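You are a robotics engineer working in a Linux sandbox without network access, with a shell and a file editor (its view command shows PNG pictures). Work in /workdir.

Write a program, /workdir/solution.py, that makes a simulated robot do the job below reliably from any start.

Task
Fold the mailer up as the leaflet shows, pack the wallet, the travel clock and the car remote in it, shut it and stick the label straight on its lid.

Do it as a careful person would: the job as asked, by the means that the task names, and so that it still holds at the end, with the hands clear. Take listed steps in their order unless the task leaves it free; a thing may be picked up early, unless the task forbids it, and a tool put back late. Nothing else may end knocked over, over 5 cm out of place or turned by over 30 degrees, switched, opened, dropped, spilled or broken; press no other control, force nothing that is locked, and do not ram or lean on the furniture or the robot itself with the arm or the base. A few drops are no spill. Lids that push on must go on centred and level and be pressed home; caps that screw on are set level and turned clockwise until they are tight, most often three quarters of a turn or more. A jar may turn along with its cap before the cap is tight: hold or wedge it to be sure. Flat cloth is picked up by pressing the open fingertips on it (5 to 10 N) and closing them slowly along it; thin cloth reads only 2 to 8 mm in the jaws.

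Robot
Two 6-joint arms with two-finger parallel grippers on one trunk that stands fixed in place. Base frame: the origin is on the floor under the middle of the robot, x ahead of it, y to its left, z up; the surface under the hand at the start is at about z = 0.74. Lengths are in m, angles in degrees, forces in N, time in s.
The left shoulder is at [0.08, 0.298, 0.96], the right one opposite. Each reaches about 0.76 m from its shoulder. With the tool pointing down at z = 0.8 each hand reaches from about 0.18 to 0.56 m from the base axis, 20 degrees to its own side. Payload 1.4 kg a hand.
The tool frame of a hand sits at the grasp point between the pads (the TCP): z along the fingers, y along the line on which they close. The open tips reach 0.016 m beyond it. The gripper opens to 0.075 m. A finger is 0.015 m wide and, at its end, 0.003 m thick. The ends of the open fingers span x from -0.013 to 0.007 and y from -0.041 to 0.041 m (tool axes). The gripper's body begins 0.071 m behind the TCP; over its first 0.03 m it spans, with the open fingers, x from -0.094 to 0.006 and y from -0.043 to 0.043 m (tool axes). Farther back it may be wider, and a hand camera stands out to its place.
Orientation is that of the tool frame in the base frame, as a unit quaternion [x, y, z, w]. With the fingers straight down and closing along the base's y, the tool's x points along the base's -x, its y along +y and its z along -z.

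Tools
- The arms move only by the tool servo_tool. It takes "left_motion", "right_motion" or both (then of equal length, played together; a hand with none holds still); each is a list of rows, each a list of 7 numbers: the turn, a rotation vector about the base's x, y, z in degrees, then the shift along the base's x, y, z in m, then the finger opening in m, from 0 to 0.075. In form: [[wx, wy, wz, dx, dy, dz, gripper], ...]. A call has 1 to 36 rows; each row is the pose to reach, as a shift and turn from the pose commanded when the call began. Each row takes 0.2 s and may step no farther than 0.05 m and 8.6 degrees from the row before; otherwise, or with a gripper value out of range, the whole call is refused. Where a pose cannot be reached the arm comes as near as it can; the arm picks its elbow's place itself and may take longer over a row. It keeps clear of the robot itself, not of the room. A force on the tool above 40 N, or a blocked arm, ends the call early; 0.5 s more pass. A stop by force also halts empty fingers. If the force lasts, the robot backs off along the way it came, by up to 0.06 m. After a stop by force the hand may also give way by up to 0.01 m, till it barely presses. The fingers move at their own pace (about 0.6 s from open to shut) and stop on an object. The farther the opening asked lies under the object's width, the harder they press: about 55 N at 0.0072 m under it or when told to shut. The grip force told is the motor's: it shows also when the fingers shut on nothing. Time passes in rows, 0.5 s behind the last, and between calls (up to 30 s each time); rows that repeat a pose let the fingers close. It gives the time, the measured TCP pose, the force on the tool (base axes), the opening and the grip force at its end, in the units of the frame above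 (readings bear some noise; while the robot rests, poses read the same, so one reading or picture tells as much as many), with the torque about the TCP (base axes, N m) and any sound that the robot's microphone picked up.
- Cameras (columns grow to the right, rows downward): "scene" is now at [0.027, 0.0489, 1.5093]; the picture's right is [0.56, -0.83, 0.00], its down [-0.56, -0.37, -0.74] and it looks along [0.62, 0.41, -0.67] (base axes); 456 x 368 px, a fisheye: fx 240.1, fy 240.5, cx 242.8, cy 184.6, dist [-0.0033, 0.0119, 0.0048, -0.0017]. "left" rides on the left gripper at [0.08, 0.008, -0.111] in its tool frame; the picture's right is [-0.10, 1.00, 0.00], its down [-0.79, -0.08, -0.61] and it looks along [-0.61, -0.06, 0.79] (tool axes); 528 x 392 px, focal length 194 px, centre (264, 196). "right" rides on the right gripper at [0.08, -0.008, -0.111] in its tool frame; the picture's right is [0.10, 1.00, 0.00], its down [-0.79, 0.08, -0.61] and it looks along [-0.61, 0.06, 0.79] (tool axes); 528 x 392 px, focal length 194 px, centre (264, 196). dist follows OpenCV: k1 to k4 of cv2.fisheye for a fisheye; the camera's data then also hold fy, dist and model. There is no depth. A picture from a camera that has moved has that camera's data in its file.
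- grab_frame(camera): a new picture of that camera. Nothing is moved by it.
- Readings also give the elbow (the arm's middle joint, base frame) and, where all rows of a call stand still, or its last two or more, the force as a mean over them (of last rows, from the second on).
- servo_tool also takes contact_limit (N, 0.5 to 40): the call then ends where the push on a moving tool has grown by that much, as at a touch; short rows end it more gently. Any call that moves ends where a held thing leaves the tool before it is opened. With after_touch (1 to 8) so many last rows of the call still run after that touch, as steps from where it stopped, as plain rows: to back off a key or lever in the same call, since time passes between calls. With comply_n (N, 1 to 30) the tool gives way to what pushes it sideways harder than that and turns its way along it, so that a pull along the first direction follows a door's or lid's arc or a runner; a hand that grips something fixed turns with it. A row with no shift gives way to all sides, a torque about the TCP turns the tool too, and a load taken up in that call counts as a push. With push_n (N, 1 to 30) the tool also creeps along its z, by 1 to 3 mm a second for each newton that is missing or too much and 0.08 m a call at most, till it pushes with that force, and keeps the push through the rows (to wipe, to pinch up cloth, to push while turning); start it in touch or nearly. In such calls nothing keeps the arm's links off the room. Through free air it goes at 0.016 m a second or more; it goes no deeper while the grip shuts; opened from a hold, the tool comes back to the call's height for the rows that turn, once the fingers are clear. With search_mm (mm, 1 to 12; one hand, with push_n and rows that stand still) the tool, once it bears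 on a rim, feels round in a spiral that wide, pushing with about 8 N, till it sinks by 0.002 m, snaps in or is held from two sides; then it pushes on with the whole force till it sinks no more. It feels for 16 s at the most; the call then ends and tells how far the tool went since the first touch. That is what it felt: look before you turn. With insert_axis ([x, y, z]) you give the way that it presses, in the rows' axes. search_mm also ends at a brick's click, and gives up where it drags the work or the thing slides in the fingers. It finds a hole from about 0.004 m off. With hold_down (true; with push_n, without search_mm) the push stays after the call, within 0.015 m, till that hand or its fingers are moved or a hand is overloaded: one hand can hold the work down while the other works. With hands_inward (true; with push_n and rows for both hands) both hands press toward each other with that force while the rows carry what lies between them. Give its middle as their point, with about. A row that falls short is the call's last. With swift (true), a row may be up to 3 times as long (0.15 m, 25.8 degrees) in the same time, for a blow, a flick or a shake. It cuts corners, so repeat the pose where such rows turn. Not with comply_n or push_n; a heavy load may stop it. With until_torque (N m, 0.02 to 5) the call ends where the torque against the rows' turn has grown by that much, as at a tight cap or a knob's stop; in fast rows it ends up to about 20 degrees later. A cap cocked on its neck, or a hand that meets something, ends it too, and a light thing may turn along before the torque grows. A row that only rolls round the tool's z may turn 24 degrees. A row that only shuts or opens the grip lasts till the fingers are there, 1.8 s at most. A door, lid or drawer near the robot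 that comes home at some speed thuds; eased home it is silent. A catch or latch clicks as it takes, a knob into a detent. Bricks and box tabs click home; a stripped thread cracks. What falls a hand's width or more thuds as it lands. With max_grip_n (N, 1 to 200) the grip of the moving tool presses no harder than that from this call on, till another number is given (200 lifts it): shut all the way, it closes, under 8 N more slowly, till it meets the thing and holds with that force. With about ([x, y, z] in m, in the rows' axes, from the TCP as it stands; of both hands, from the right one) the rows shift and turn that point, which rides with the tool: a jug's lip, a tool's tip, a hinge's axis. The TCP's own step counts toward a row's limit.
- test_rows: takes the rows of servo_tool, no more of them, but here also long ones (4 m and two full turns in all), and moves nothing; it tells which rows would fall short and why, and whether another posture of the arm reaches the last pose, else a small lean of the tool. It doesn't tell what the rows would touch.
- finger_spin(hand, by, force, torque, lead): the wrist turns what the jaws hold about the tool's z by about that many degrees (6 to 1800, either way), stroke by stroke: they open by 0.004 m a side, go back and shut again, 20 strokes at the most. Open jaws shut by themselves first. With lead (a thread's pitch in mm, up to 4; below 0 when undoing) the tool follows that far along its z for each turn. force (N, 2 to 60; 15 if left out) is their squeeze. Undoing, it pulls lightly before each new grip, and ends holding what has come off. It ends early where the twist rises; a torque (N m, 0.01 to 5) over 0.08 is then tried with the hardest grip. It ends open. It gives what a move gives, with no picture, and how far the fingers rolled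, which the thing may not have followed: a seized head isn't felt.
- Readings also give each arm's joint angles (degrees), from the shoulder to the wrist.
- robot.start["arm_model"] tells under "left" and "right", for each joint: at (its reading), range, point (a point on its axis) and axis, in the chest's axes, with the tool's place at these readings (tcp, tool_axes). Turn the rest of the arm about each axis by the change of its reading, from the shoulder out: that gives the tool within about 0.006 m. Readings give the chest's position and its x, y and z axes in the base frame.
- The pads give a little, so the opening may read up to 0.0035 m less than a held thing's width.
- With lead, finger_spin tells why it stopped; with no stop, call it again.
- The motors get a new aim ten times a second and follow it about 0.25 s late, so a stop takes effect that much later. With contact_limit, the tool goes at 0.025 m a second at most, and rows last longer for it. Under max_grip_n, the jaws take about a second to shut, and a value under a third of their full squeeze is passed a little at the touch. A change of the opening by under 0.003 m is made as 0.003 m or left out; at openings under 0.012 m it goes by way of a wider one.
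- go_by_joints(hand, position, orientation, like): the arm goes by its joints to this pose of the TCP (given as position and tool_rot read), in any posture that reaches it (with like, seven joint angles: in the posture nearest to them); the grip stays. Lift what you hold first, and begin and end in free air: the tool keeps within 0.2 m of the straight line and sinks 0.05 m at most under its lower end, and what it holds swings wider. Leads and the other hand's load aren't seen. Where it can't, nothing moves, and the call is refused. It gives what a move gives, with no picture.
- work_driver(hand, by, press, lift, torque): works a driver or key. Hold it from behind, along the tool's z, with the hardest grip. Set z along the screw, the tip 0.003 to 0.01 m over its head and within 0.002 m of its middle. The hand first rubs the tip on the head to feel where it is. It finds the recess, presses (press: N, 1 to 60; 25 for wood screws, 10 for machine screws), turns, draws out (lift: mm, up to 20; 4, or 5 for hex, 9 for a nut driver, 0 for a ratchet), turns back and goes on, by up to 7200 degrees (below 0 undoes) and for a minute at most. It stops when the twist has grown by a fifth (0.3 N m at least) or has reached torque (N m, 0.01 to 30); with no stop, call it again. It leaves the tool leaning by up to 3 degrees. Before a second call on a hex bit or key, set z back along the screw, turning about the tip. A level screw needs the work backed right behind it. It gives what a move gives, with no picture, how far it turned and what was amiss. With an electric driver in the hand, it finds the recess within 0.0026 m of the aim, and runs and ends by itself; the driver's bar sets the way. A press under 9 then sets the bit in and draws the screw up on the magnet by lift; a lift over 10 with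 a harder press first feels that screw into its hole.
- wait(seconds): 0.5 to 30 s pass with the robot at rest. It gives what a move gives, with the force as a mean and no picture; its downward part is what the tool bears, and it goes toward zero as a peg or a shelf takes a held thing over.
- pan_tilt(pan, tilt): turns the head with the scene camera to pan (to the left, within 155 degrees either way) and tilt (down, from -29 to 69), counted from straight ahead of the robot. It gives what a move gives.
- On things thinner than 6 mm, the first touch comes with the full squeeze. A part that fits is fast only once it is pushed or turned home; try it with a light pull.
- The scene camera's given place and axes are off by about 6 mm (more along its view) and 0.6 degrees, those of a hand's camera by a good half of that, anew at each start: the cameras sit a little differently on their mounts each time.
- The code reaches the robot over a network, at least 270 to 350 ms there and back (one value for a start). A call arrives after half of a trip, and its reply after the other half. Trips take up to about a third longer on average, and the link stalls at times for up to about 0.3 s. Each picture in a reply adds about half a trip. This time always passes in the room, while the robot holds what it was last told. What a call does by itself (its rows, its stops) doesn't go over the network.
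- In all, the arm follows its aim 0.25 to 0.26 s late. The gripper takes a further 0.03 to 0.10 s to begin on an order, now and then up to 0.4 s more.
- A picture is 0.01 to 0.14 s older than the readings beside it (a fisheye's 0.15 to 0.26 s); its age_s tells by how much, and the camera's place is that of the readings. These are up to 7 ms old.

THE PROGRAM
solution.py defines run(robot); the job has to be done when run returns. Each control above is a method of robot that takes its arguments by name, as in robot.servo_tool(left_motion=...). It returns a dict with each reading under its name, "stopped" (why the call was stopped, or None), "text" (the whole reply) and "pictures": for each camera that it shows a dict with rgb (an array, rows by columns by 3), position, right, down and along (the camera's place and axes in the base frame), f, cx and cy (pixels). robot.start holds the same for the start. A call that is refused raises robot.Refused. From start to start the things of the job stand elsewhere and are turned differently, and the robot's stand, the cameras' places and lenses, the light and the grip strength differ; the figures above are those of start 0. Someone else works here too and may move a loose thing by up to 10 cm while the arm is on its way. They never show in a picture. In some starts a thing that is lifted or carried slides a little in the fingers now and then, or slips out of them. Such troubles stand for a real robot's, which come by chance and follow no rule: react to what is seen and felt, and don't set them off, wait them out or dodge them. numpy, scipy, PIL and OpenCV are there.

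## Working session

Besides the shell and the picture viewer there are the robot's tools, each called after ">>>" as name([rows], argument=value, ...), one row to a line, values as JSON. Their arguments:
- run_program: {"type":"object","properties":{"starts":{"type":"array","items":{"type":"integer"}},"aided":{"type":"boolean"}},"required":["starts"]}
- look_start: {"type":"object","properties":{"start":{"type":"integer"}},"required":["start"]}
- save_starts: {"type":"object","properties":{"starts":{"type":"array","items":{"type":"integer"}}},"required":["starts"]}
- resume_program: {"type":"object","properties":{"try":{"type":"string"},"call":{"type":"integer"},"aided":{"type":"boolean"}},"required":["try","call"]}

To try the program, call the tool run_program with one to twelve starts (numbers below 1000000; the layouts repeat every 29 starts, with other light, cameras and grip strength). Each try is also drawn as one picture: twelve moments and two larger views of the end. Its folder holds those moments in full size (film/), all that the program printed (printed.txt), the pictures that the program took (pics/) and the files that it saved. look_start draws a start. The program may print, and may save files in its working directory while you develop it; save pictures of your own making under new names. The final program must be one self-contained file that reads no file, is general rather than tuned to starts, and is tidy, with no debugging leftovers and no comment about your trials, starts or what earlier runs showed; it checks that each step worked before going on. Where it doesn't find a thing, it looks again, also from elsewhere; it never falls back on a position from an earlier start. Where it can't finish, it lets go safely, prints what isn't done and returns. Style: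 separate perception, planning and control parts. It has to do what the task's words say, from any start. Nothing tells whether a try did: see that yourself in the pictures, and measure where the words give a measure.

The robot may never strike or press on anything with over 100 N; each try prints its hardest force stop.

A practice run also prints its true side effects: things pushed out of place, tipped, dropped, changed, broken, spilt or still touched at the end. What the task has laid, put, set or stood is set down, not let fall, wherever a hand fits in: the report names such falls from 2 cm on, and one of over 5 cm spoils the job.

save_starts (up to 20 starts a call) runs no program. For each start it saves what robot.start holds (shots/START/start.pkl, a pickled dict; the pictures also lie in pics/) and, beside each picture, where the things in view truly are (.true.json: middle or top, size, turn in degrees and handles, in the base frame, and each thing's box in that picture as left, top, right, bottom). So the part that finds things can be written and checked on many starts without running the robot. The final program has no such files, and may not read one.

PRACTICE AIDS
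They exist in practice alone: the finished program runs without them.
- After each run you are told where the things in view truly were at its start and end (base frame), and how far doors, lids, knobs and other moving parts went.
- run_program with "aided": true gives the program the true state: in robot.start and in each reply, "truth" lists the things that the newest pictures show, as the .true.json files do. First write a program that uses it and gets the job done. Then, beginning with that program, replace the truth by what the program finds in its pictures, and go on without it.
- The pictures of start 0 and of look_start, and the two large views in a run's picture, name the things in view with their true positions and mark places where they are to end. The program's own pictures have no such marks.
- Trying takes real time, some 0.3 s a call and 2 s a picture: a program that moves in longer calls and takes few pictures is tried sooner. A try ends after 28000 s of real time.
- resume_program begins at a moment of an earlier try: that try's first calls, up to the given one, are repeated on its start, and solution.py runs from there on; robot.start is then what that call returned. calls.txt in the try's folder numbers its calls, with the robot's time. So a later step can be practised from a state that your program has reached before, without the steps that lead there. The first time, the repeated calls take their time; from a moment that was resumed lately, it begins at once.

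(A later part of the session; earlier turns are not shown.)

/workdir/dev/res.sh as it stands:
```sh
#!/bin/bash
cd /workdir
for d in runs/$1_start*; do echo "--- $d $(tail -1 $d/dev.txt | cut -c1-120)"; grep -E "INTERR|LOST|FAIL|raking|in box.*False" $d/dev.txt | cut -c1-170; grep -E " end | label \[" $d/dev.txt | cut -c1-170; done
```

```bash
cd /workdir; dev/res.sh 124; echo; cat runs/124_start15/dev.txt | head -120
```

```text
--- runs/124_start15 125   260 END FAIL lay the blank straight: RuntimeError('too many interruptions')
 63   113 > raking remote
 63   113    INTERRUPTED the remote is out of reach
 71   145 > raking wallet
 72   149    INTERRUPTED left hand out of reach, approached as far as the arm can
 80   163 > raking wallet
 81   168    INTERRUPTED left hand out of reach, approached as far as the arm can
 89   182 > raking wallet
 90   186    INTERRUPTED left hand out of reach, approached as far as the arm can
 98   200 > raking wallet
 99   205    INTERRUPTED left hand out of reach, approached as far as the arm can
106   219    INTERRUPTED the wallet lies in the way
115   240 > raking wallet
116   245    INTERRUPTED left hand out of reach, approached as far as the arm can
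116   245 FAIL lay the blank straight: RuntimeError('too many interruptions') Traceback (most recent call last):
125   260 END FAIL lay the blank straight: RuntimeError('too many interruptions')
121   251 end ro=-0 rfe=-0 lfe=-0 lo=-0 lt=-0 fr=0 li=-0 lbe=0 ba=-0 lw=0 li=-0 [264.  178.1  75. ] 8 tilt 0 [0.815, 0.816]
--- runs/124_start21 479  1376 END OK
466  1307 label [ 0.6 -3.4 -0.6] 0.82 [17.  -0.2 73. ] -1 tilt 3 [0.811, 0.814]
478  1368 end fr=89 lo=90 rt=90 ro=90 lt=90 ri=89 li=90 ba=91 li=91 tu=88 [17.  -0.2 72. ] -1 tilt 2 [0.811, 0.814]
--- runs/124_start23 574  1527 END FAIL pack the remote: RuntimeError('too many interruptions')
322   944    INTERRUPTED stopped in row 22 (left hand): the force on the tool passed its limit at 40 N (the readings are from after the stop); the commanded pose is now t
363  1063 look [] [422.  35. -91.] moved [-3. -0. -1.] true fr=91 ba=90 | est  | err [2.7 0.2 0.7]  sh 0.57 0.4s LOST
401  1150    INTERRUPTED the remote cannot be taken up
407  1160 in box remote False 0.0 [ 197.8 -185.5    8. ] -58 tilt 0 [0.74, 0.756]
435  1225    INTERRUPTED the remote cannot be taken up
441  1234 in box remote False 0.0 [ 197.8 -185.5    8. ] -58 tilt 0 [0.74, 0.756]
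469  1300    INTERRUPTED the remote cannot be taken up
475  1310 in box remote False 0.0 [ 197.8 -185.5    8. ] -58 tilt 0 [0.74, 0.756]
503  1376    INTERRUPTED the remote cannot be taken up
509  1386 in box remote False 0.0 [ 197.8 -185.5    8. ] -58 tilt 0 [0.74, 0.756]
537  1451    INTERRUPTED the remote cannot be taken up
543  1461 in box remote False 0.0 [ 197.8 -185.5    8. ] -58 tilt 0 [0.74, 0.756]
571  1527    INTERRUPTED the remote cannot be taken up
571  1527 FAIL pack the remote: RuntimeError('too many interruptions') Traceback (most recent call last):
574  1527 END FAIL pack the remote: RuntimeError('too many interruptions')
574  1527 end  [312.7  36.5  75. ] 22 tilt 0 [0.815, 0.816]
--- runs/124_start25 493  1439 END OK
480  1370 label [-0.1  0.5  0.7] 0.79 [16.  -0.8 72. ] 0 tilt 3 [0.81, 0.814]
492  1431 end lt=90 li=90 lo=90 ba=91 li=91 tu=88 fr=89 ro=90 rt=90 ri=89 [17.  -0.9 72. ] 0 tilt 3 [0.81, 0.814]
--- runs/124_start26 506  1474 END OK
493  1404 label [ 2.2  4.3 -0.4] 0.77 [12.2  2.2 73. ] 0 tilt 3 [0.81, 0.815]
505  1466 end ri=90 rt=90 fr=89 ro=90 lo=90 lt=90 li=90 ba=91 li=91 tu=88 [12.2  2.2 72. ] 0 tilt 3 [0.81, 0.814]
--- runs/124_start28 511  1505 END OK
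 75   134 > raking wallet
498  1436 label [ 1.3 -1.1 -0.7] 0.76 [14.1  1.  72. ] 0 tilt 3 [0.81, 0.814]
510  1498 end ro=90 rt=90 ri=90 ba=91 li=91 fr=89 lo=90 lt=90 li=90 tu=88 [14.1  1.  72. ] 0 tilt 3 [0.81, 0.814]
--- runs/124_start34 485  1442 END OK
348   983 in box remote False 0.0 [284.9 125.    8. ] -84 tilt 0 [0.74, 0.756]
472  1371 label [-1.2 -1.2 -0. ] 0.78 [15.9 -2.1 72. ] 0 tilt 3 [0.81, 0.814]
484  1433 end lo=90 lt=89 li=90 fr=89 ba=91 rt=90 ro=90 ri=90 li=91 tu=88 [15.9 -2.1 72. ] 0 tilt 3 [0.81, 0.814]
--- runs/124_start35 534  1558 END OK
521  1489 label [-1.2 -5.1  0.1] 0.8 [20.9 -1.5 72. ] 0 tilt 3 [0.81, 0.814]
533  1550 end li=90 ro=90 lt=90 rt=90 ba=91 lo=90 ri=90 li=91 tu=88 fr=89 [20.9 -1.5 72. ] 0 tilt 2 [0.811, 0.814]
--- runs/124_start37 500  1470 END OK
487  1402 label [0.9 0.3 0.3] 0.68 [13.   0.1 72. ] 1 tilt 3 [0.81, 0.814]
499  1462 end rt=90 ro=90 ri=90 li=91 ba=91 tu=88 fr=89 li=90 lt=90 lo=90 [13.1  1.1 72. ] 1 tilt 3 [0.81, 0.814]
--- runs/124_start47 525  1495 END OK
386  1060 in box remote False 0.0 [483. -83.   8.] 33 tilt 0 [0.74, 0.756]
512  1427 label [-2.  -1.7 -0.7] 0.76 [16.8 -3.9 72. ] -1 tilt 3 [0.811, 0.814]
524  1488 end lo=90 lt=90 li=90 ba=91 li=91 fr=89 tu=88 ro=90 rt=90 ri=90 [16.8 -3.9 72. ] -1 tilt 2 [0.81, 0.814]
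--- runs/124_start7 525  1534 END OK
368  1044 in box remote False 0.0 [284. -28.   8.] -81 tilt 0 [0.74, 0.756]
419  1189 in box wallet False 0.0 [-490. -158.    8.] -13 tilt 0 [0.74, 0.756]
512  1465 label [-0.5 -0.7  0.2] 0.81 [18.  -1.3 73. ] -1 tilt 3 [0.811, 0.814]
524  1526 end lo=90 lt=90 li=89 fr=89 ba=91 li=91 ro=90 rt=90 ri=89 tu=88 [18.  -1.3 72. ] -1 tilt 2 [0.81, 0.814]

  2     2 == 0 find the things
  8    14 == 1 measure the arms
 61   113 cal [0.1 1.7 0.8 2.9 1.2 1.  1.1 1.1 1.4 0.7 0.8 2.2 1.3 1.7 0.9 1.6 2.5 0.3] [-0.   0.2 -0.4  2.4  1.1 -0.5 -0.4 -0.1  0.   5.4 -1.4 -1.1 -0.1 -0.8 -0.   5.7  2.4 -3.4  0.1  0.4 -0.   0.6  0.4  0.6  0.   0.1 -0.  -3.3  0.4 -2.3 -0.1 -1.   0.1  0.5 -0.3  0.   0.3  0.   0.5  3.1  8.4 -7.1] 1
 61   113 gauge [-2.5 -0.6  0.1]
 61   113 == 2 lay the blank straight
 62   113 > put_aside remote
 63   113 > raking remote
 63   113    INTERRUPTED the remote is out of reach
 63   113 > back_off
 64   113 > put_aside wallet
 67   132 close wallet True 0.78 scene err [-0.9  0.4  0.5] err [-1.2 -0.9 -0.4]
 71   145 > raking wallet
 72   149    NOTE left hand out of reach, approached as far as the arm can row 12 (row 12: the arm would meet the robot's body; short by 0.009 m and 1.0 degrees)
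 72   149    INTERRUPTED left hand out of reach, approached as far as the arm can
 72   149 > back_off
 79   163 > put_aside wallet
 80   163 > raking wallet
 81   168    NOTE left hand out of reach, approached as far as the arm can row 12 (row 12: the arm would meet the robot's body; short by 0.012 m and 2.0 degrees)
 81   168    INTERRUPTED left hand out of reach, approached as far as the arm can
 81   168 > back_off
 88   182 > put_aside wallet
 89   182 > raking wallet
 90   186    NOTE left hand out of reach, approached as far as the arm can row 12 (row 12: the arm would meet the robot's body; short by 0.01 m and 1.0 degrees)
 90   186    INTERRUPTED left hand out of reach, approached as far as the arm can
 90   186 > back_off
 97   200 > put_aside wallet
 98   200 > raking wallet
 99   205    NOTE left hand out of reach, approached as far as the arm can row 12 (row 12: the arm would meet the robot's body; short by 0.01 m and 2.0 degrees)
 99   205    INTERRUPTED left hand out of reach, approached as far as the arm can
 99   205 > back_off
106   219    INTERRUPTED the wallet lies in the way
106   219 > back_off
111   229 look [] [344.   6. -93.] moved [0. 0. 0.] true  | est  | err [ 0.9  0.  -0. ]  sh 0.96 0.1s 
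114   240 > put_aside wallet
115   240 > raking wallet
116   245    NOTE left hand out of reach, approached as far as the arm can row 12 (row 12: the arm would meet the robot's body; short by 0.012 m and 2.0 degrees)
116   245    INTERRUPTED left hand out of reach, approached as far as the arm can
116   245 FAIL lay the blank straight: RuntimeError('too many interruptions') Traceback (most recent call last):
  File "solution.py", line 2424, in attempt
    try: step(*a); return True
         ~~~~^^^^
  File "solution.py", line 2081, in <lambda>
    self.until(lambda: clearance(*space, self.world.shape(name)) > 14, lambda _: self.put_aside(name, space),
                                                                                 ~~~~~~~~~~~~~~^^^^^^^^^^^^^
  File "solution.py", line 2401, in h
    log('>',name,*f(*a)); return g(self,*a,**k)
                                 ~^^^^^^^^^^^^^
  File "solution.py", line 2065, in put_aside
    self.draw_near(name)
    ~~~~~~~~~~~~~~^^^^^^
  File "solution.py", line 2054, in draw_near
    self.rig.travel(side, rake(axes, planned, end)[0].but(dwell=2))
    ~~~~~~~~~~~~~~~^^^^^^^^^^^^^^^^^^^^^^^^^^^^^^^^^^^^^^^^^^^^^^^^
  File "solution.py", line 1801, in travel
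    self.play({side: rows + rows[-1:] * aim.dwell})
    ~~~~~~~~~^^^^^^^^^^^^^^^^^^^^^^^^^^^^^^^^^^^^^^
  File "solution.py", line 1738, in play
    done = self.send({side: track[:count] for side, track in tracks.items()}, options)
  File "solution.py", line 1758, in send
    raise Trouble(stop)
sol.Trouble: left hand out of reach, approached as far as the arm can

During handling of the above exception, another exception occurred:

Traceback (most recent call last):
  File "solution.py", line 2434, in devrun
    job.insist(f)
    ~~~~~~~~~~^^^
  File "solution.py", line 1933, in insist
    if not self.attempt(step):
           ~~~~~~~~~~~~^^^^^^
  File "solution.py", line 2424, in attempt
    try: step(*a); return True
         ~~~~^^^^
  File "solution.py", line 2103, in place_blank
    self.until(lambda: self.planner.is_placed('prise'), stroke, self.look, 'the blank does not get to its place', 12)
    ~~~~~~~~~~^^^^^^^^^^^^^^^^^^^^^^^^^^^^^^^^^^^^^^^^^^^^^^^^^^^^^^^^^^^^^^^^^^^^^^^^^^^^^^^^^^^^^^^^^^^^^^^^^^^^^^^
  File "solution.py", line 1943, in until
    self.attempt(step, count)
    ~~~~~~~~~~~~^^^^^^^^^^^^^
  File "solution.py", line 2424, in attempt
    try: step(*a); return True
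         ~~~~^^^^
  File "solution.py", line 2094, in stroke
    self.clear_the_way('prise', route)
    ~~~~~~~~~~~~~~~~~~^^^^^^^^^^^^^^^^
  File "solution.py", line 2081, in clear_the_way
    self.until(lambda: clearance(*space, self.world.shape(name)) > 14, lambda _: self.put_aside(name, space),
    ~~~~~~~~~~^^^^^^^^^^^^^^^^^^^^^^^^^^^^^^^^^^^^^^^^^^^^^^^^^^^^^^^^^^^^^^^^^^^^^^^^^^^^^^^^^^^^^^^^^^^^^^^
  File "solution.py", line 1943, in until
    self.attempt(step, count)
    ~~~~~~~~~~~~^^^^^^^^^^^^^
  File "solution.py", line 2427, in attempt
    if S['bo']>patience: raise RuntimeError('too many interruptions')
                         ^^^^^^^^^^^^^^^^^^^^^^^^^^^^^^^^^^^^^^^^^^^^
RuntimeError: too many interruptions

116   245 > back_off
121   251 end ro=-0 rfe=-0 lfe=-0 lo=-0 lt=-0 fr=0 li=-0 lbe=0 ba=-0 lw=0 li=-0 [264.  178.1  75. ] 8 tilt 0 [0.815, 0.816]
125   260 END FAIL lay the blank straight: RuntimeError('too many interruptions')
```

```bash
cd /workdir; tail -80 runs/124_start23/dev.txt; cat runs/124_start23/printed.txt | tail -20
```

```text
491  1349 close remote False 0.34 scene err [-6.  -4.9  5. ] err [-6.  -4.9  5. ]
492  1349 close remote False 0.33 scene err [-6.  -4.9  5. ] err [-6.  -4.9  5. ]
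496  1360 close remote False 0.33 scene err [-6.1 -4.9  5. ] err [-6.1 -4.9  5. ]
497  1360 close remote False 0.32 scene err [-6.1 -4.9  5. ] err [-6.1 -4.9  5. ]
501  1371 close remote False 0.32 scene err [-6.  -4.8  5.1] err [-6.  -4.8  5.1]
502  1371 close remote False 0.32 scene err [-6.  -4.8  5.1] err [-6.  -4.8  5.1]
503  1376    INTERRUPTED the remote cannot be taken up
503  1376 > back_off
508  1386 look [] [422.  35. -90.] moved [1. 0. 0.] true  | est fr=90 li=-3 ba=90 | err [-0.3 -0.2 -0.4]  sh 0.74 0.1s 
509  1386 in box remote False 0.0 [ 197.8 -185.5    8. ] -58 tilt 0 [0.74, 0.756]
512  1398 > put_aside remote
515  1404 close remote False 0.34 scene err [-6.1 -4.9  4.7] err [-6.1 -4.9  4.7]
516  1404 close remote False 0.33 scene err [-6.1 -4.9  4.7] err [-6.1 -4.9  4.7]
520  1414 close remote False 0.35 scene err [-5.9 -4.8  5.1] err [-5.9 -4.8  5.1]
521  1414 close remote False 0.34 scene err [-5.9 -4.8  5.1] err [-5.9 -4.8  5.1]
525  1425 close remote False 0.31 scene err [-6.1 -5.   5.4] err [-6.1 -5.   5.4]
526  1425 close remote False 0.32 scene err [-6.1 -5.   5.4] err [-6.1 -5.   5.4]
530  1435 close remote False 0.32 scene err [-5.8 -4.7  4.8] err [-5.8 -4.7  4.8]
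531  1435 close remote False 0.32 scene err [-5.8 -4.7  4.8] err [-5.8 -4.7  4.8]
535  1446 close remote False 0.33 scene err [-6.1 -4.9  5. ] err [-6.1 -4.9  5. ]
536  1446 close remote False 0.33 scene err [-6.1 -4.9  5. ] err [-6.1 -4.9  5. ]
537  1451    INTERRUPTED the remote cannot be taken up
537  1451 > back_off
542  1461 look [] [422.  35. -90.] moved [0. 0. 0.] true  | est fr=90 ba=90 | err [-0.9 -0.2 -0.6]  sh 0.74 0.1s 
543  1461 in box remote False 0.0 [ 197.8 -185.5    8. ] -58 tilt 0 [0.74, 0.756]
546  1473 > put_aside remote
549  1479 close remote False 0.32 scene err [-6.  -5.   5.4] err [-6.  -5.   5.4]
550  1479 close remote False 0.32 scene err [-6.  -5.   5.4] err [-6.  -5.   5.4]
554  1490 close remote False 0.34 scene err [-6.1 -5.   5.2] err [-6.1 -5.   5.2]
555  1490 close remote False 0.35 scene err [-6.1 -5.   5.2] err [-6.1 -5.   5.2]
559  1500 close remote False 0.32 scene err [-6.1 -4.8  4.6] err [-6.1 -4.8  4.6]
560  1500 close remote False 0.31 scene err [-6.1 -4.8  4.6] err [-6.1 -4.8  4.6]
564  1511 close remote False 0.3 scene err [-6.1 -4.9  5. ] err [-6.1 -4.9  5. ]
565  1511 close remote False 0.3 scene err [-6.1 -4.9  5. ] err [-6.1 -4.9  5. ]
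569  1521 close remote False 0.35 scene err [-6.1 -4.9  4.9] err [-6.1 -4.9  4.9]
570  1521 close remote False 0.35 scene err [-6.1 -4.9  4.9] err [-6.1 -4.9  4.9]
571  1527    INTERRUPTED the remote cannot be taken up
571  1527 FAIL pack the remote: RuntimeError('too many interruptions') Traceback (most recent call last):
  File "solution.py", line 2424, in attempt
    try: step(*a); return True
         ~~~~^^^^
  File "solution.py", line 2266, in put_in
    self.put_aside(name, self.planner.work_space(['pack'], ()))
    ~~~~~~~~~~~~~~^^^^^^^^^^^^^^^^^^^^^^^^^^^^^^^^^^^^^^^^^^^^^
  File "solution.py", line 2401, in h
    log('>',name,*f(*a)); return g(self,*a,**k)
                                 ~^^^^^^^^^^^^^
  File "solution.py", line 2063, in put_aside
    if choice := self.pick_up(name, ANY_LEAD):
                 ~~~~~~~~~~~~^^^^^^^^^^^^^^^^
  File "solution.py", line 2039, in pick_up
    raise Trouble(f'the {name} cannot be taken up')
sol.Trouble: the remote cannot be taken up

During handling of the above exception, another exception occurred:

Traceback (most recent call last):
  File "solution.py", line 2434, in devrun
    job.insist(f)
    ~~~~~~~~~~^^^
  File "solution.py", line 1933, in insist
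    if not self.attempt(step):
           ~~~~~~~~~~~~^^^^^^
  File "solution.py", line 2424, in attempt
    try: step(*a); return True
         ~~~~^^^^
  File "solution.py", line 2273, in pack
    self.until(lambda: name not in self.poses, put_in, check, f'the {name} does not get into the box', 6)
    ~~~~~~~~~~^^^^^^^^^^^^^^^^^^^^^^^^^^^^^^^^^^^^^^^^^^^^^^^^^^^^^^^^^^^^^^^^^^^^^^^^^^^^^^^^^^^^^^^^^^^
  File "solution.py", line 1943, in until
    self.attempt(step, count)
    ~~~~~~~~~~~~^^^^^^^^^^^^^
  File "solution.py", line 2427, in attempt
    if S['bo']>patience: raise RuntimeError('too many interruptions')
                         ^^^^^^^^^^^^^^^^^^^^^^^^^^^^^^^^^^^^^^^^^^^^
RuntimeError: too many interruptions

571  1527 > back_off
574  1527 end  [312.7  36.5  75. ] 22 tilt 0 [0.815, 0.816]
574  1527 END FAIL pack the remote: RuntimeError('too many interruptions')
FAIL pack the remote: RuntimeError('too many interruptions') 1527
```

```bash
cd /workdir; cat src/5_job.py
```

```text
# ======================================================================================================================
# The job
# ======================================================================================================================

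class Worker:
    """What all steps share: doing manoeuvres on the mailer, looking at it and trying again."""

    def __init__(self, robot):
        self.world = World()
        self.rig = Rig(robot, self.world)
        self.hands, self.poses, self.folds = self.rig.hands, self.world.poses, self.world.folds
        self.eyes = Eyes(self.rig, self.world)
        self.planner = Planner(self.world, self.hands)
        self.holds = {}                     # for each hand that holds the mailer, the mailer's pose as that hand has it

    def go_on(self, plans):
        plans = {side: placed(aims, side, self.holds.get(side, self.poses['mailer'])) for side, aims in plans.items()}
        if len(plans) == 1:
            self.rig.follow(*plans.popitem())
        else:
            self.rig.move(plans)

    def do(self, plans):
        for side, aims in plans.items():
            self.rig.travel(side, aims[0].for_side(side).placed(self.poses['mailer']))
        self.go_on({side: aims[1:] for side, aims in plans.items()})

    def hold(self, plans):
        self.do(plans)
        self.holds.update({side: self.poses['mailer'] for side in plans})

    def release(self, plans):
        self.go_on({side: aims[-2::-1] for side, aims in plans.items()})
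        for side in plans:
            del self.holds[side]

    def let_go(self, side, hold, folds):
        """Ends a hold, after which some folds are expected to spring to other angles, and looks."""
        if side in self.holds:
            self.release({side: hold})
            self.folds.update(folds)
            self.look()

    def slide(self, holds, stage):
        """The hands that hold the mailer at these waypoints take it to its place for a stage."""
        if not self.planner.is_placed(stage):
            for side in set(SIDES) - set(holds):
                self.go_to(side, parked(side))
            start = self.poses['mailer']
            route = poses_between(start, start + pose_change(start, self.planner.places[stage]))
            self.rig.move({side: [aim.for_side(side).placed(pose) for pose in route] for side, aim in holds.items()})
            self.poses['mailer'] = route[-1]
            self.holds.update({side: route[-1] for side in holds})

    def go_to(self, side, aim):
        if np.linalg.norm(self.hands[side].aim.tool[1] - aim.tool[1]) > 25:
            self.rig.travel(side, aim)

    def park(self):
        for side in SIDES:
            self.go_to(side, parked(side))

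    def look(self, scans=None):
        """Measures the mailer with all cameras, if need be again with the free hands out of the way."""
        for where, least in ((self.planner.watch_point, 0.6), (parked, 0.6), (self.planner.watch_point, 0.45)):
            for side in SIDES:
                if side not in self.holds:
                    self.go_to(side, where(side))
            if self.eyes.track_mailer(self.eyes.pictures('scene', *SIDES), scans or {}, least):
                return
        raise Trouble('the mailer is not to be made out')

    def back_off(self):
        """Gets the hands free of what they touch, last the one that holds the mailer."""
        for side in sorted(SIDES, key=lambda side: side in self.holds):
            hand = self.hands[side]
            middles, radii = hand.spheres()
            if hand.adrift or len(hand.load) or min(clearance(middles, radii, self.world.obstacles()), (middles[:, 2] - radii).min()) < 10:
                with contextlib.suppress(Trouble):
                    self.rig.withdraw(side)
        self.holds.clear()

    def attempt(self, step, *arguments):
        """Does a step, and gets the hands free if it is interrupted. Tells whether it ran through."""
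        try:
            step(*arguments)
            return True
        except Trouble as trouble:
            print(f'Interrupted: {trouble}.')
            self.back_off()
            return False

    def insist(self, step):
        """Does a step, and if it breaks down takes it up once more from what the cameras show."""
        if not self.attempt(step):
            if self.planner.places:
                self.look()
            step()

    def until(self, done, step, check, failure, tries=4):
        """Repeats a step, which is told how often it has been tried, and a check, till it has worked."""
        for count in range(tries):
            if done():
                return
            self.attempt(step, count)
            check()
        if not done():
            raise Trouble(failure)

    def crease(self, name, least, step, scan, tries=4):
        """Repeats a step till a fold stands at an angle at least."""
        def check():
            self.world.loose.add(name)
            self.look({name: scan})

        self.until(lambda: self.folds[name] >= least, step, check, f'the {name} panel does not stay folded', tries)


class Preparer(Worker):
    """Finding the things, making room and bringing the blank to where it is folded."""

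    HEAD_POSES = ((0, 60), (25, 52), (-25, 52))

    def survey(self):
        self.park()
        self.rig.turn_head(*self.HEAD_POSES[0])
        picture, = self.eyes.pictures('scene')
        self.world.table = find_table(picture)
        self.world.leaflet = find_leaflet(picture, self.world)
        self.look_round('mailer', self.eyes.find_blank, picture)
        self.locate_feeder(picture)
        self.locate(*ITEM_SIZES)

    def look_round(self, name, find, picture):
        """Finds a thing in the picture, or else in new ones with the head turned. One that has got hidden is not lost."""
        found = find(picture)
        if found is None:
            self.park()
            for head in self.HEAD_POSES:
                self.rig.turn_head(*head)
                if (found := find(*self.eyes.pictures('scene'))) is not None:
                    break
            self.rig.turn_head(*self.HEAD_POSES[0])
        if found is not None:
            self.poses[name] = found
        elif name not in self.poses:
            raise Trouble(f'the {name} is not to be seen')

    def locate(self, *names):
        """Finds items, with the hands out of the way."""
        self.park()
        picture, = self.eyes.pictures('scene')
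        for name in names:
            self.look_round(name, partial(self.eyes.find_item, name), picture)

    def locate_feeder(self, picture):
        self.look_round('label', self.eyes.find_feeder, picture)
        self.poses['feeder'] = self.poses['label']

    def calibrate(self):
        """Measures the errors of the arms and the cameras from views of the flat blank."""
        self.eyes.calibration.placings.append(self.poses['mailer'])
        self.eyes.calibrate('scene')
        for side in SIDES:
            seen = 0
            for view in itertools.chain(self.planner.calibration_views(side), self.planner.calibration_views(side, 14)):
                if not self.attempt(self.rig.travel, side, view):
                    continue
                self.eyes.notice_shift()
                seen += self.eyes.calibrate(side)
                if seen == 8:
                    break
            if seen < 5:
                raise Trouble(f'the {NAME[side]} hand does not see the blank')
            self.go_to(side, parked(side))
        self.eyes.calibrate('scene')
        self.locate_feeder(*self.eyes.pictures('scene'))

    def pick_up(self, name, leads):
        """Takes up an item, if some grasp has room, and gives that grasp."""
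        for _ in range(5):
            self.locate(name)
            choices = self.planner.grasps(name, self.poses[name], leads, self.world.obstacles(but=(name,)))
            if not choices:
                return None
            side, lead, turn = choices[0]
            hand, planned = self.hands[side], self.poses[name]
            self.go_to(-side, parked(-side))
            self.rig.travel(side, take_up(grasp(name, lead).placed(planned + [0, 0, turn]))[0])
            seen = self.eyes.close_up(name, side) or self.eyes.close_up(name, side, 130, 90)
            if not seen or np.linalg.norm(pose_change(planned, self.poses[name]) * [1, 1, 2]) > 35:
                self.go_to(side, parked(side))
                continue
            *close, lift = take_up(grasp(name, lead).placed(self.poses[name] + [0, 0, turn]))
            self.rig.move({side: close})
            if is_gripped(name, hand.width):
                hand.load = load_of(name, lead)
                self.rig.move({side: [lift]})
                return side, lead, turn
            self.rig.withdraw(side)
        raise Trouble(f'the {name} cannot be taken up')

    def carry(self, name, side, aims):
        """Takes the item in a hand to the first waypoint, and sets it down by the others."""
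        hand = self.hands[side]
        self.rig.travel(side, aims[0], but=(name,), pace=25)
        if not is_gripped(name, hand.width):
            raise Trouble(f'the {name} has slipped out of the jaws')
        hand.load = NOTHING
        self.rig.move({side: aims[1:]})

    def draw_near(self, name):
        """Rakes in an item that no grasp can get at."""
        side, axes, end = self.planner.raking(name)
        planned = self.poses[name]
        self.rig.travel(side, rake(axes, planned, end)[0].but(dwell=2))
        if self.eyes.close_up(name, side):
            self.rig.move({side: rake(axes, self.poses[name], end)})
            self.poses[name] = end
        self.go_to(side, parked(side))

    def put_aside(self, name, space):
        """Moves an item to where it is out of the way and can be taken up for packing."""
        for _ in range(5):
            if choice := self.pick_up(name, ANY_LEAD):
                break
            self.draw_near(name)
        else:
            raise Trouble(f'the {name} is out of reach')
        side, lead, turn = choice
        pose = self.planner.resting_place(name, side, lead, turn, space)
        pose = self.poses[name] + [0, 0, turn] if pose is None else pose
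        self.carry(name, side, put_down(grasp(name, lead).placed(pose), ITEM_SIZES[name][0]))
        self.poses[name] = pose
        self.go_to(side, parked(side))

    def clear_the_way(self, stage, route=()):
        """Puts aside the items that lie in the way of the work from a stage on, and of the blank's route."""
        stages = list(self.planner.stages)
        space = self.planner.work_space(stages[stages.index(stage):], route)
        self.locate(*ITEM_SIZES)
        for name in sorted(ITEM_SIZES, key=lambda name: -abs(self.poses[name][1])):
            self.until(lambda: clearance(*space, self.world.shape(name)) > 14, lambda _: self.put_aside(name, space),
                       lambda: self.locate(name), f'the {name} lies in the way')

    def fetch_far_items(self):
        """Brings in what is beyond the jaws' reach, while the box is not yet in the way of that."""
        self.locate(*ITEM_SIZES)
        for name in ITEM_SIZES:
            if not self.planner.grasps(name, self.poses[name], ANY_LEAD, self.world.furniture()):
                self.attempt(self.put_aside, name, self.planner.work_space(self.planner.stages, self.planner.blank_route()))

    def place_blank(self):
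        def stroke(_):
            route = self.planner.blank_route()
            self.clear_the_way('prise', route)
            plans, end = self.planner.drag_stroke(route)
            for side, aims in plans.items():
                self.rig.travel(side, aims[0])
            self.rig.move({side: aims[1:] for side, aims in plans.items()})
            self.poses['mailer'] = end

        self.planner.plan_places()
        self.fetch_far_items()
        self.until(lambda: self.planner.is_placed('prise'), stroke, self.look, 'the blank does not get to its place', 12)


class Job(Preparer):
    """The steps of the leaflet."""

    def raise_inner_walls(self):
        """They are the handles by which the blank is held."""
        def prise(side, attempt):
            hold = {-side: hold_far_outer_wall(16 + 2 * attempt)}
            self.hold(hold)
            self.do({side: prise_inner_wall(8 + 1.2 * attempt)})
            self.release(hold)

        self.clear_the_way('prise')
        self.look()
        for side in SIDES:
            self.crease(part(side, 'inner'), 30, lambda attempt: prise(side, attempt), range(0, 75, 4), 5)

    def take_inner_walls(self, stage):
        """Both hands hold the blank by the upright inner walls, at its place for a stage."""
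        self.go_on({side: [on_inner_wall(90, press=2)] for side in self.holds})
        self.hold({side: hold_inner_wall(self.folds[part(side, 'inner')]) for side in SIDES if side not in self.holds})
        self.slide({side: on_inner_wall(90, press=1) for side in SIDES}, stage)

    def anchor_blank(self, upright=90):
        """The right hand alone goes on holding the blank down, which would otherwise rock back on its lid."""
        self.go_on({RIGHT: [on_inner_wall(ANCHORED, press=2), on_inner_wall(ANCHORED, press=12, dwell=1)]})
        self.release({LEFT: hold_inner_wall(50, upright)})
        self.folds['right inner'] = ANCHORED

    def break_long_creases(self):
        def tilt(wall):
            lead = TILTS[wall][1]
            self.take_inner_walls(wall)
            for side in SIDES:
                self.go_on({side: regrip_inner_wall(0, lead)})
            self.go_on({side: tilt_base(wall) for side in SIDES})
            for side in SIDES:
                self.go_on({side: regrip_inner_wall(lead, 0)})
            self.anchor_blank()

        def move(_):
            self.take_inner_walls('walls')
            self.anchor_blank()

        self.clear_the_way('front')
        self.look()
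        for wall in TILTS:
            self.crease(wall, 20, lambda _: tilt(wall), range(0, 60, 4))
        self.until(lambda: self.planner.is_placed('walls'), move, self.look, 'the blank does not get to its place')

    def raise_long_walls(self):
        def push(manoeuvre, wall, count):
            if RIGHT not in self.holds:
                self.hold({side: hold_inner_wall(self.folds[part(side, 'inner')], ANCHORED) for side in SIDES})
                self.slide({side: on_inner_wall(ANCHORED, press=1) for side in SIDES}, 'walls')
                self.anchor_blank(ANCHORED)
                self.look()
            self.do({LEFT: manoeuvre(self.folds[wall], 149 + min(count, 2))})

        self.world.loose.add('lid')
        for manoeuvre, wall in ((push_back_wall, 'back'), (push_front_wall, 'front')):
            self.crease(wall, 75, partial(push, manoeuvre, wall), range(20, 104, 4))
        self.let_go(RIGHT, hold_inner_wall(50, ANCHORED, 12), {'right inner': 52})

    def hold_front(self, side, stage):
        """A hand holds the box by its front wall, at its place for a stage."""
        if side not in self.holds:
            hold = hold_front_wall(self.folds['front'])
            self.hold({side: hold[:-1]})
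            self.slide({side: hold_front_wall(90, 1)[-1]}, stage)
            self.go_on({side: hold[-1:]})
            self.folds['front'] = 90
            self.look()

    def under_tuck(self, side, aims):
        """A hand does a manoeuvre while the other holds the box down by the tuck flap."""
        self.hold({-side: hold_tuck(self.folds['back'], self.folds['lid'])})
        self.do({side: aims})
        self.release({-side: hold_tuck()})

    def place_box(self, stage):
        def move(_):
            self.hold_front(LEFT, stage)
            self.release({LEFT: hold_front_wall(90)})

        self.until(lambda: self.planner.is_placed(stage), move, self.look, 'the box does not get to its place')

    def held(self, side, aims):
        """A hand does a manoeuvre on its side of the box while the other holds the front wall."""
        self.hold_front(-side, NAME[side])
        self.do({side: aims})

    def fold_ears(self, side):
        """Till a side is built, the back wall would give way under its ear, and is held by way of the tuck flap."""
        def back_ear(count):
            if wall_is_free and -side not in self.holds:
                self.hold({-side: hold_tuck(self.folds['back'], self.folds['lid'], 9, 10)})
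                self.folds.update({'back': 89, 'lid': 9})
                self.look()
            elif not wall_is_free:
                self.hold_front(-side, NAME[side])
            self.do({side: fold_back_ear(148 + 3 * count)})

        wall_is_free = self.folds[part(-side, 'outer')] < 90
        if wall_is_free:
            self.place_box(NAME[side])
        self.crease(part(side, 'back ear'), 60, back_ear, range(0, 104, 6))
        if wall_is_free:
            self.let_go(-side, hold_tuck(87, 6, 9), {'back': 82, 'lid': 6})
        self.crease(part(side, 'front ear'), 60, lambda count: self.held(side, fold_front_ear(143 + 3 * count)), range(0, 104, 6))

    def roll_side_in(self, side):
        """Rolls the side wall over the ears and presses it till its tabs click into the base."""
        outer, top, inner = (part(side, name) for name in ('outer', 'top', 'inner'))

        def hoist(_):
            if 2 * self.folds['back'] + self.folds['lid'] > 175:
                self.held(side, push_lid_back(self.folds['back'], self.folds['lid']))
                self.folds['lid'] = -5
            self.held(side, hoist_side(self.folds[inner]))

        def roll(_):
            self.crease(outer, 22, hoist, range(0, 70, 4), 3)
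            self.held(side, roll_side() + seat_palm())
            self.folds.update({outer: 55, top: 40, inner: 75})
            hold = hold_front_wall(90)
            if self.folds['back'] < 84:     # the ear of a wall that leans back would prop the roll up
                self.release({-side: hold})
                self.hold({-side: hold_tuck(self.folds['back'], self.folds['lid'])})
                hold = hold_tuck(86, 3)
            for press, gap in zip(np.linspace(30, 36, 9), itertools.cycle((9.4, 9.1, 9.7))):
                if self.rig.clicks == clicks:
                    self.go_on({side: press_roll(press, gap)})
            self.go_on({side: leave_roll()})
            self.release({-side: hold})

        def check():
            if self.rig.clicks == clicks:
                self.look({outer: range(0, 94, 4), inner: range(40, 110, 4)})

        clicks = self.rig.clicks
        self.until(lambda: self.rig.clicks > clicks, roll, check, f'the {NAME[side]} side does not latch', 3)
        self.world.loose -= {name for name in PANELS if name.startswith(NAME[side])}
        self.folds.update({name: 90 for name in (outer, top, inner, part(side, 'front ear'), part(side, 'back ear'))}, front=88, back=87)
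        self.look()

    def build_side(self, side):
        if self.folds[part(side, 'outer')] < 90:
            self.clear_the_way(NAME[side])
            self.look()
            self.fold_ears(side)
            self.roll_side_in(side)

    def pack(self, name):
        def put_in(_):
            self.place_box('pack')
            choice = self.pick_up(name, PACKING[name][2])
            if choice:
                side, lead, _ = choice
                self.carry(name, side, [aim.placed(self.poses['mailer']) for aim in put_in_box(name, lead)])
            else:
                self.put_aside(name, self.planner.work_space(['pack'], ()))

        def check():
            self.look()
            if self.eyes.sees_in_box(name):
                del self.poses[name]

        self.until(lambda: name not in self.poses, put_in, check, f'the {name} does not get into the box', 6)

    def fold_wings(self):
        self.place_box('shut')
        for side in SIDES:
            self.crease(part(side, 'wing'), 76, lambda n: self.under_tuck(side, fold_wing(151 + 4 * n)), range(0, 110, 4))

    def shut_lid(self):
        def close(_):
            self.hold({RIGHT: hold_tuck(self.folds['back'], self.folds['lid'])})
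            self.hold({LEFT: hold_wing(self.folds['left wing'])})
            self.go_on({RIGHT: crease_tuck() + fold_tuck()})
            del self.holds[RIGHT]
            self.rig.trim(RIGHT, frame(self.poses['mailer'])[0].T[1:])
            self.go_on({RIGHT: [clasp_lid(0, wider, wider / 14).but(dwell=1) for wider in (36, 28, 20, 15, 10, 5, 0)]})
            self.go_on({LEFT: leave_wing()})
            self.holds.clear()
            self.go_on({RIGHT: lower_lid()})
            self.rig.trim(RIGHT, np.eye(3)[2:])
            self.go_on({RIGHT: press_lid_home()})
            self.folds.update({'lid': 90, 'tuck': 90, **both('wing', 90)})

        self.crease('lid', 80, close, range(0, 94, 3), 1)

    def take_label(self):
        def peel(_):
            aims = peel_label(self.planner.pinch)
            self.rig.travel(RIGHT, aims[0].placed(self.poses['label']))
            self.eyes.close_up('label', RIGHT)
            self.rig.move({RIGHT: placed(aims, RIGHT, self.poses['label'])})

        def check():
            if not self.eyes.close_up('label', RIGHT):
                del self.poses['label']
                self.hands[RIGHT].load = LABEL_LOAD

        self.until(lambda: 'label' not in self.poses, peel, check, 'the label does not come off its feeder')

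    def stick_label(self):
        """One hand lays the label on the lid, and the other pins it there and then presses it on all over."""
        self.take_label()
        self.do({RIGHT: lay_label(self.planner.pinch)})
        self.hands[RIGHT].load = NOTHING
        self.hold({LEFT: pin_label()})
        self.go_on({RIGHT: leave_label(self.planner.pinch)})
        self.release({LEFT: pin_label()})
        self.look()
        box = self.poses['mailer']
        label = self.eyes.find_stuck_label(np.r_[to_world(box, [LABEL_SPOT, 0, 0])[:2], box[2]])
        if label is None:
            raise Trouble('the label is not on the lid')
        self.go_to(RIGHT, parked(RIGHT))
        self.rig.travel(LEFT, placed(press_label(), LEFT, label)[0])
        self.rig.move({LEFT: placed(press_label(), LEFT, label)})
        print(f'The label is on the lid, turned by {wrap(label[2] - box[2]):.0f} degrees.')

    def steps(self):
        return [('find the things', self.survey), ('measure the arms', self.calibrate), ('lay the blank straight', self.place_blank),
                ('raise the inner walls', self.raise_inner_walls), ('break the long creases', self.break_long_creases),
                ('raise the long walls', self.raise_long_walls),
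                *((f'build the {NAME[side]} side', partial(self.build_side, side)) for side in SIDES),
                *((f'pack the {name}', partial(self.pack, name)) for name in PACKING),
                ('fold the wings', self.fold_wings), ('shut the lid', self.shut_lid), ('stick the label on', self.stick_label)]


def run(robot):
    job = Job(robot)
    steps = job.steps()
    try:
        while steps:
            job.insist(steps[0][1])
            del steps[0]
    except (Trouble, robot.Refused) as trouble:
        print(f'Giving up: {trouble}. Not done: {", ".join(title for title, _ in steps)}.')
    try:
        job.back_off()
        job.park()
    except (Trouble, robot.Refused) as trouble:
        print(f'The hands are not parked: {trouble}.')
```

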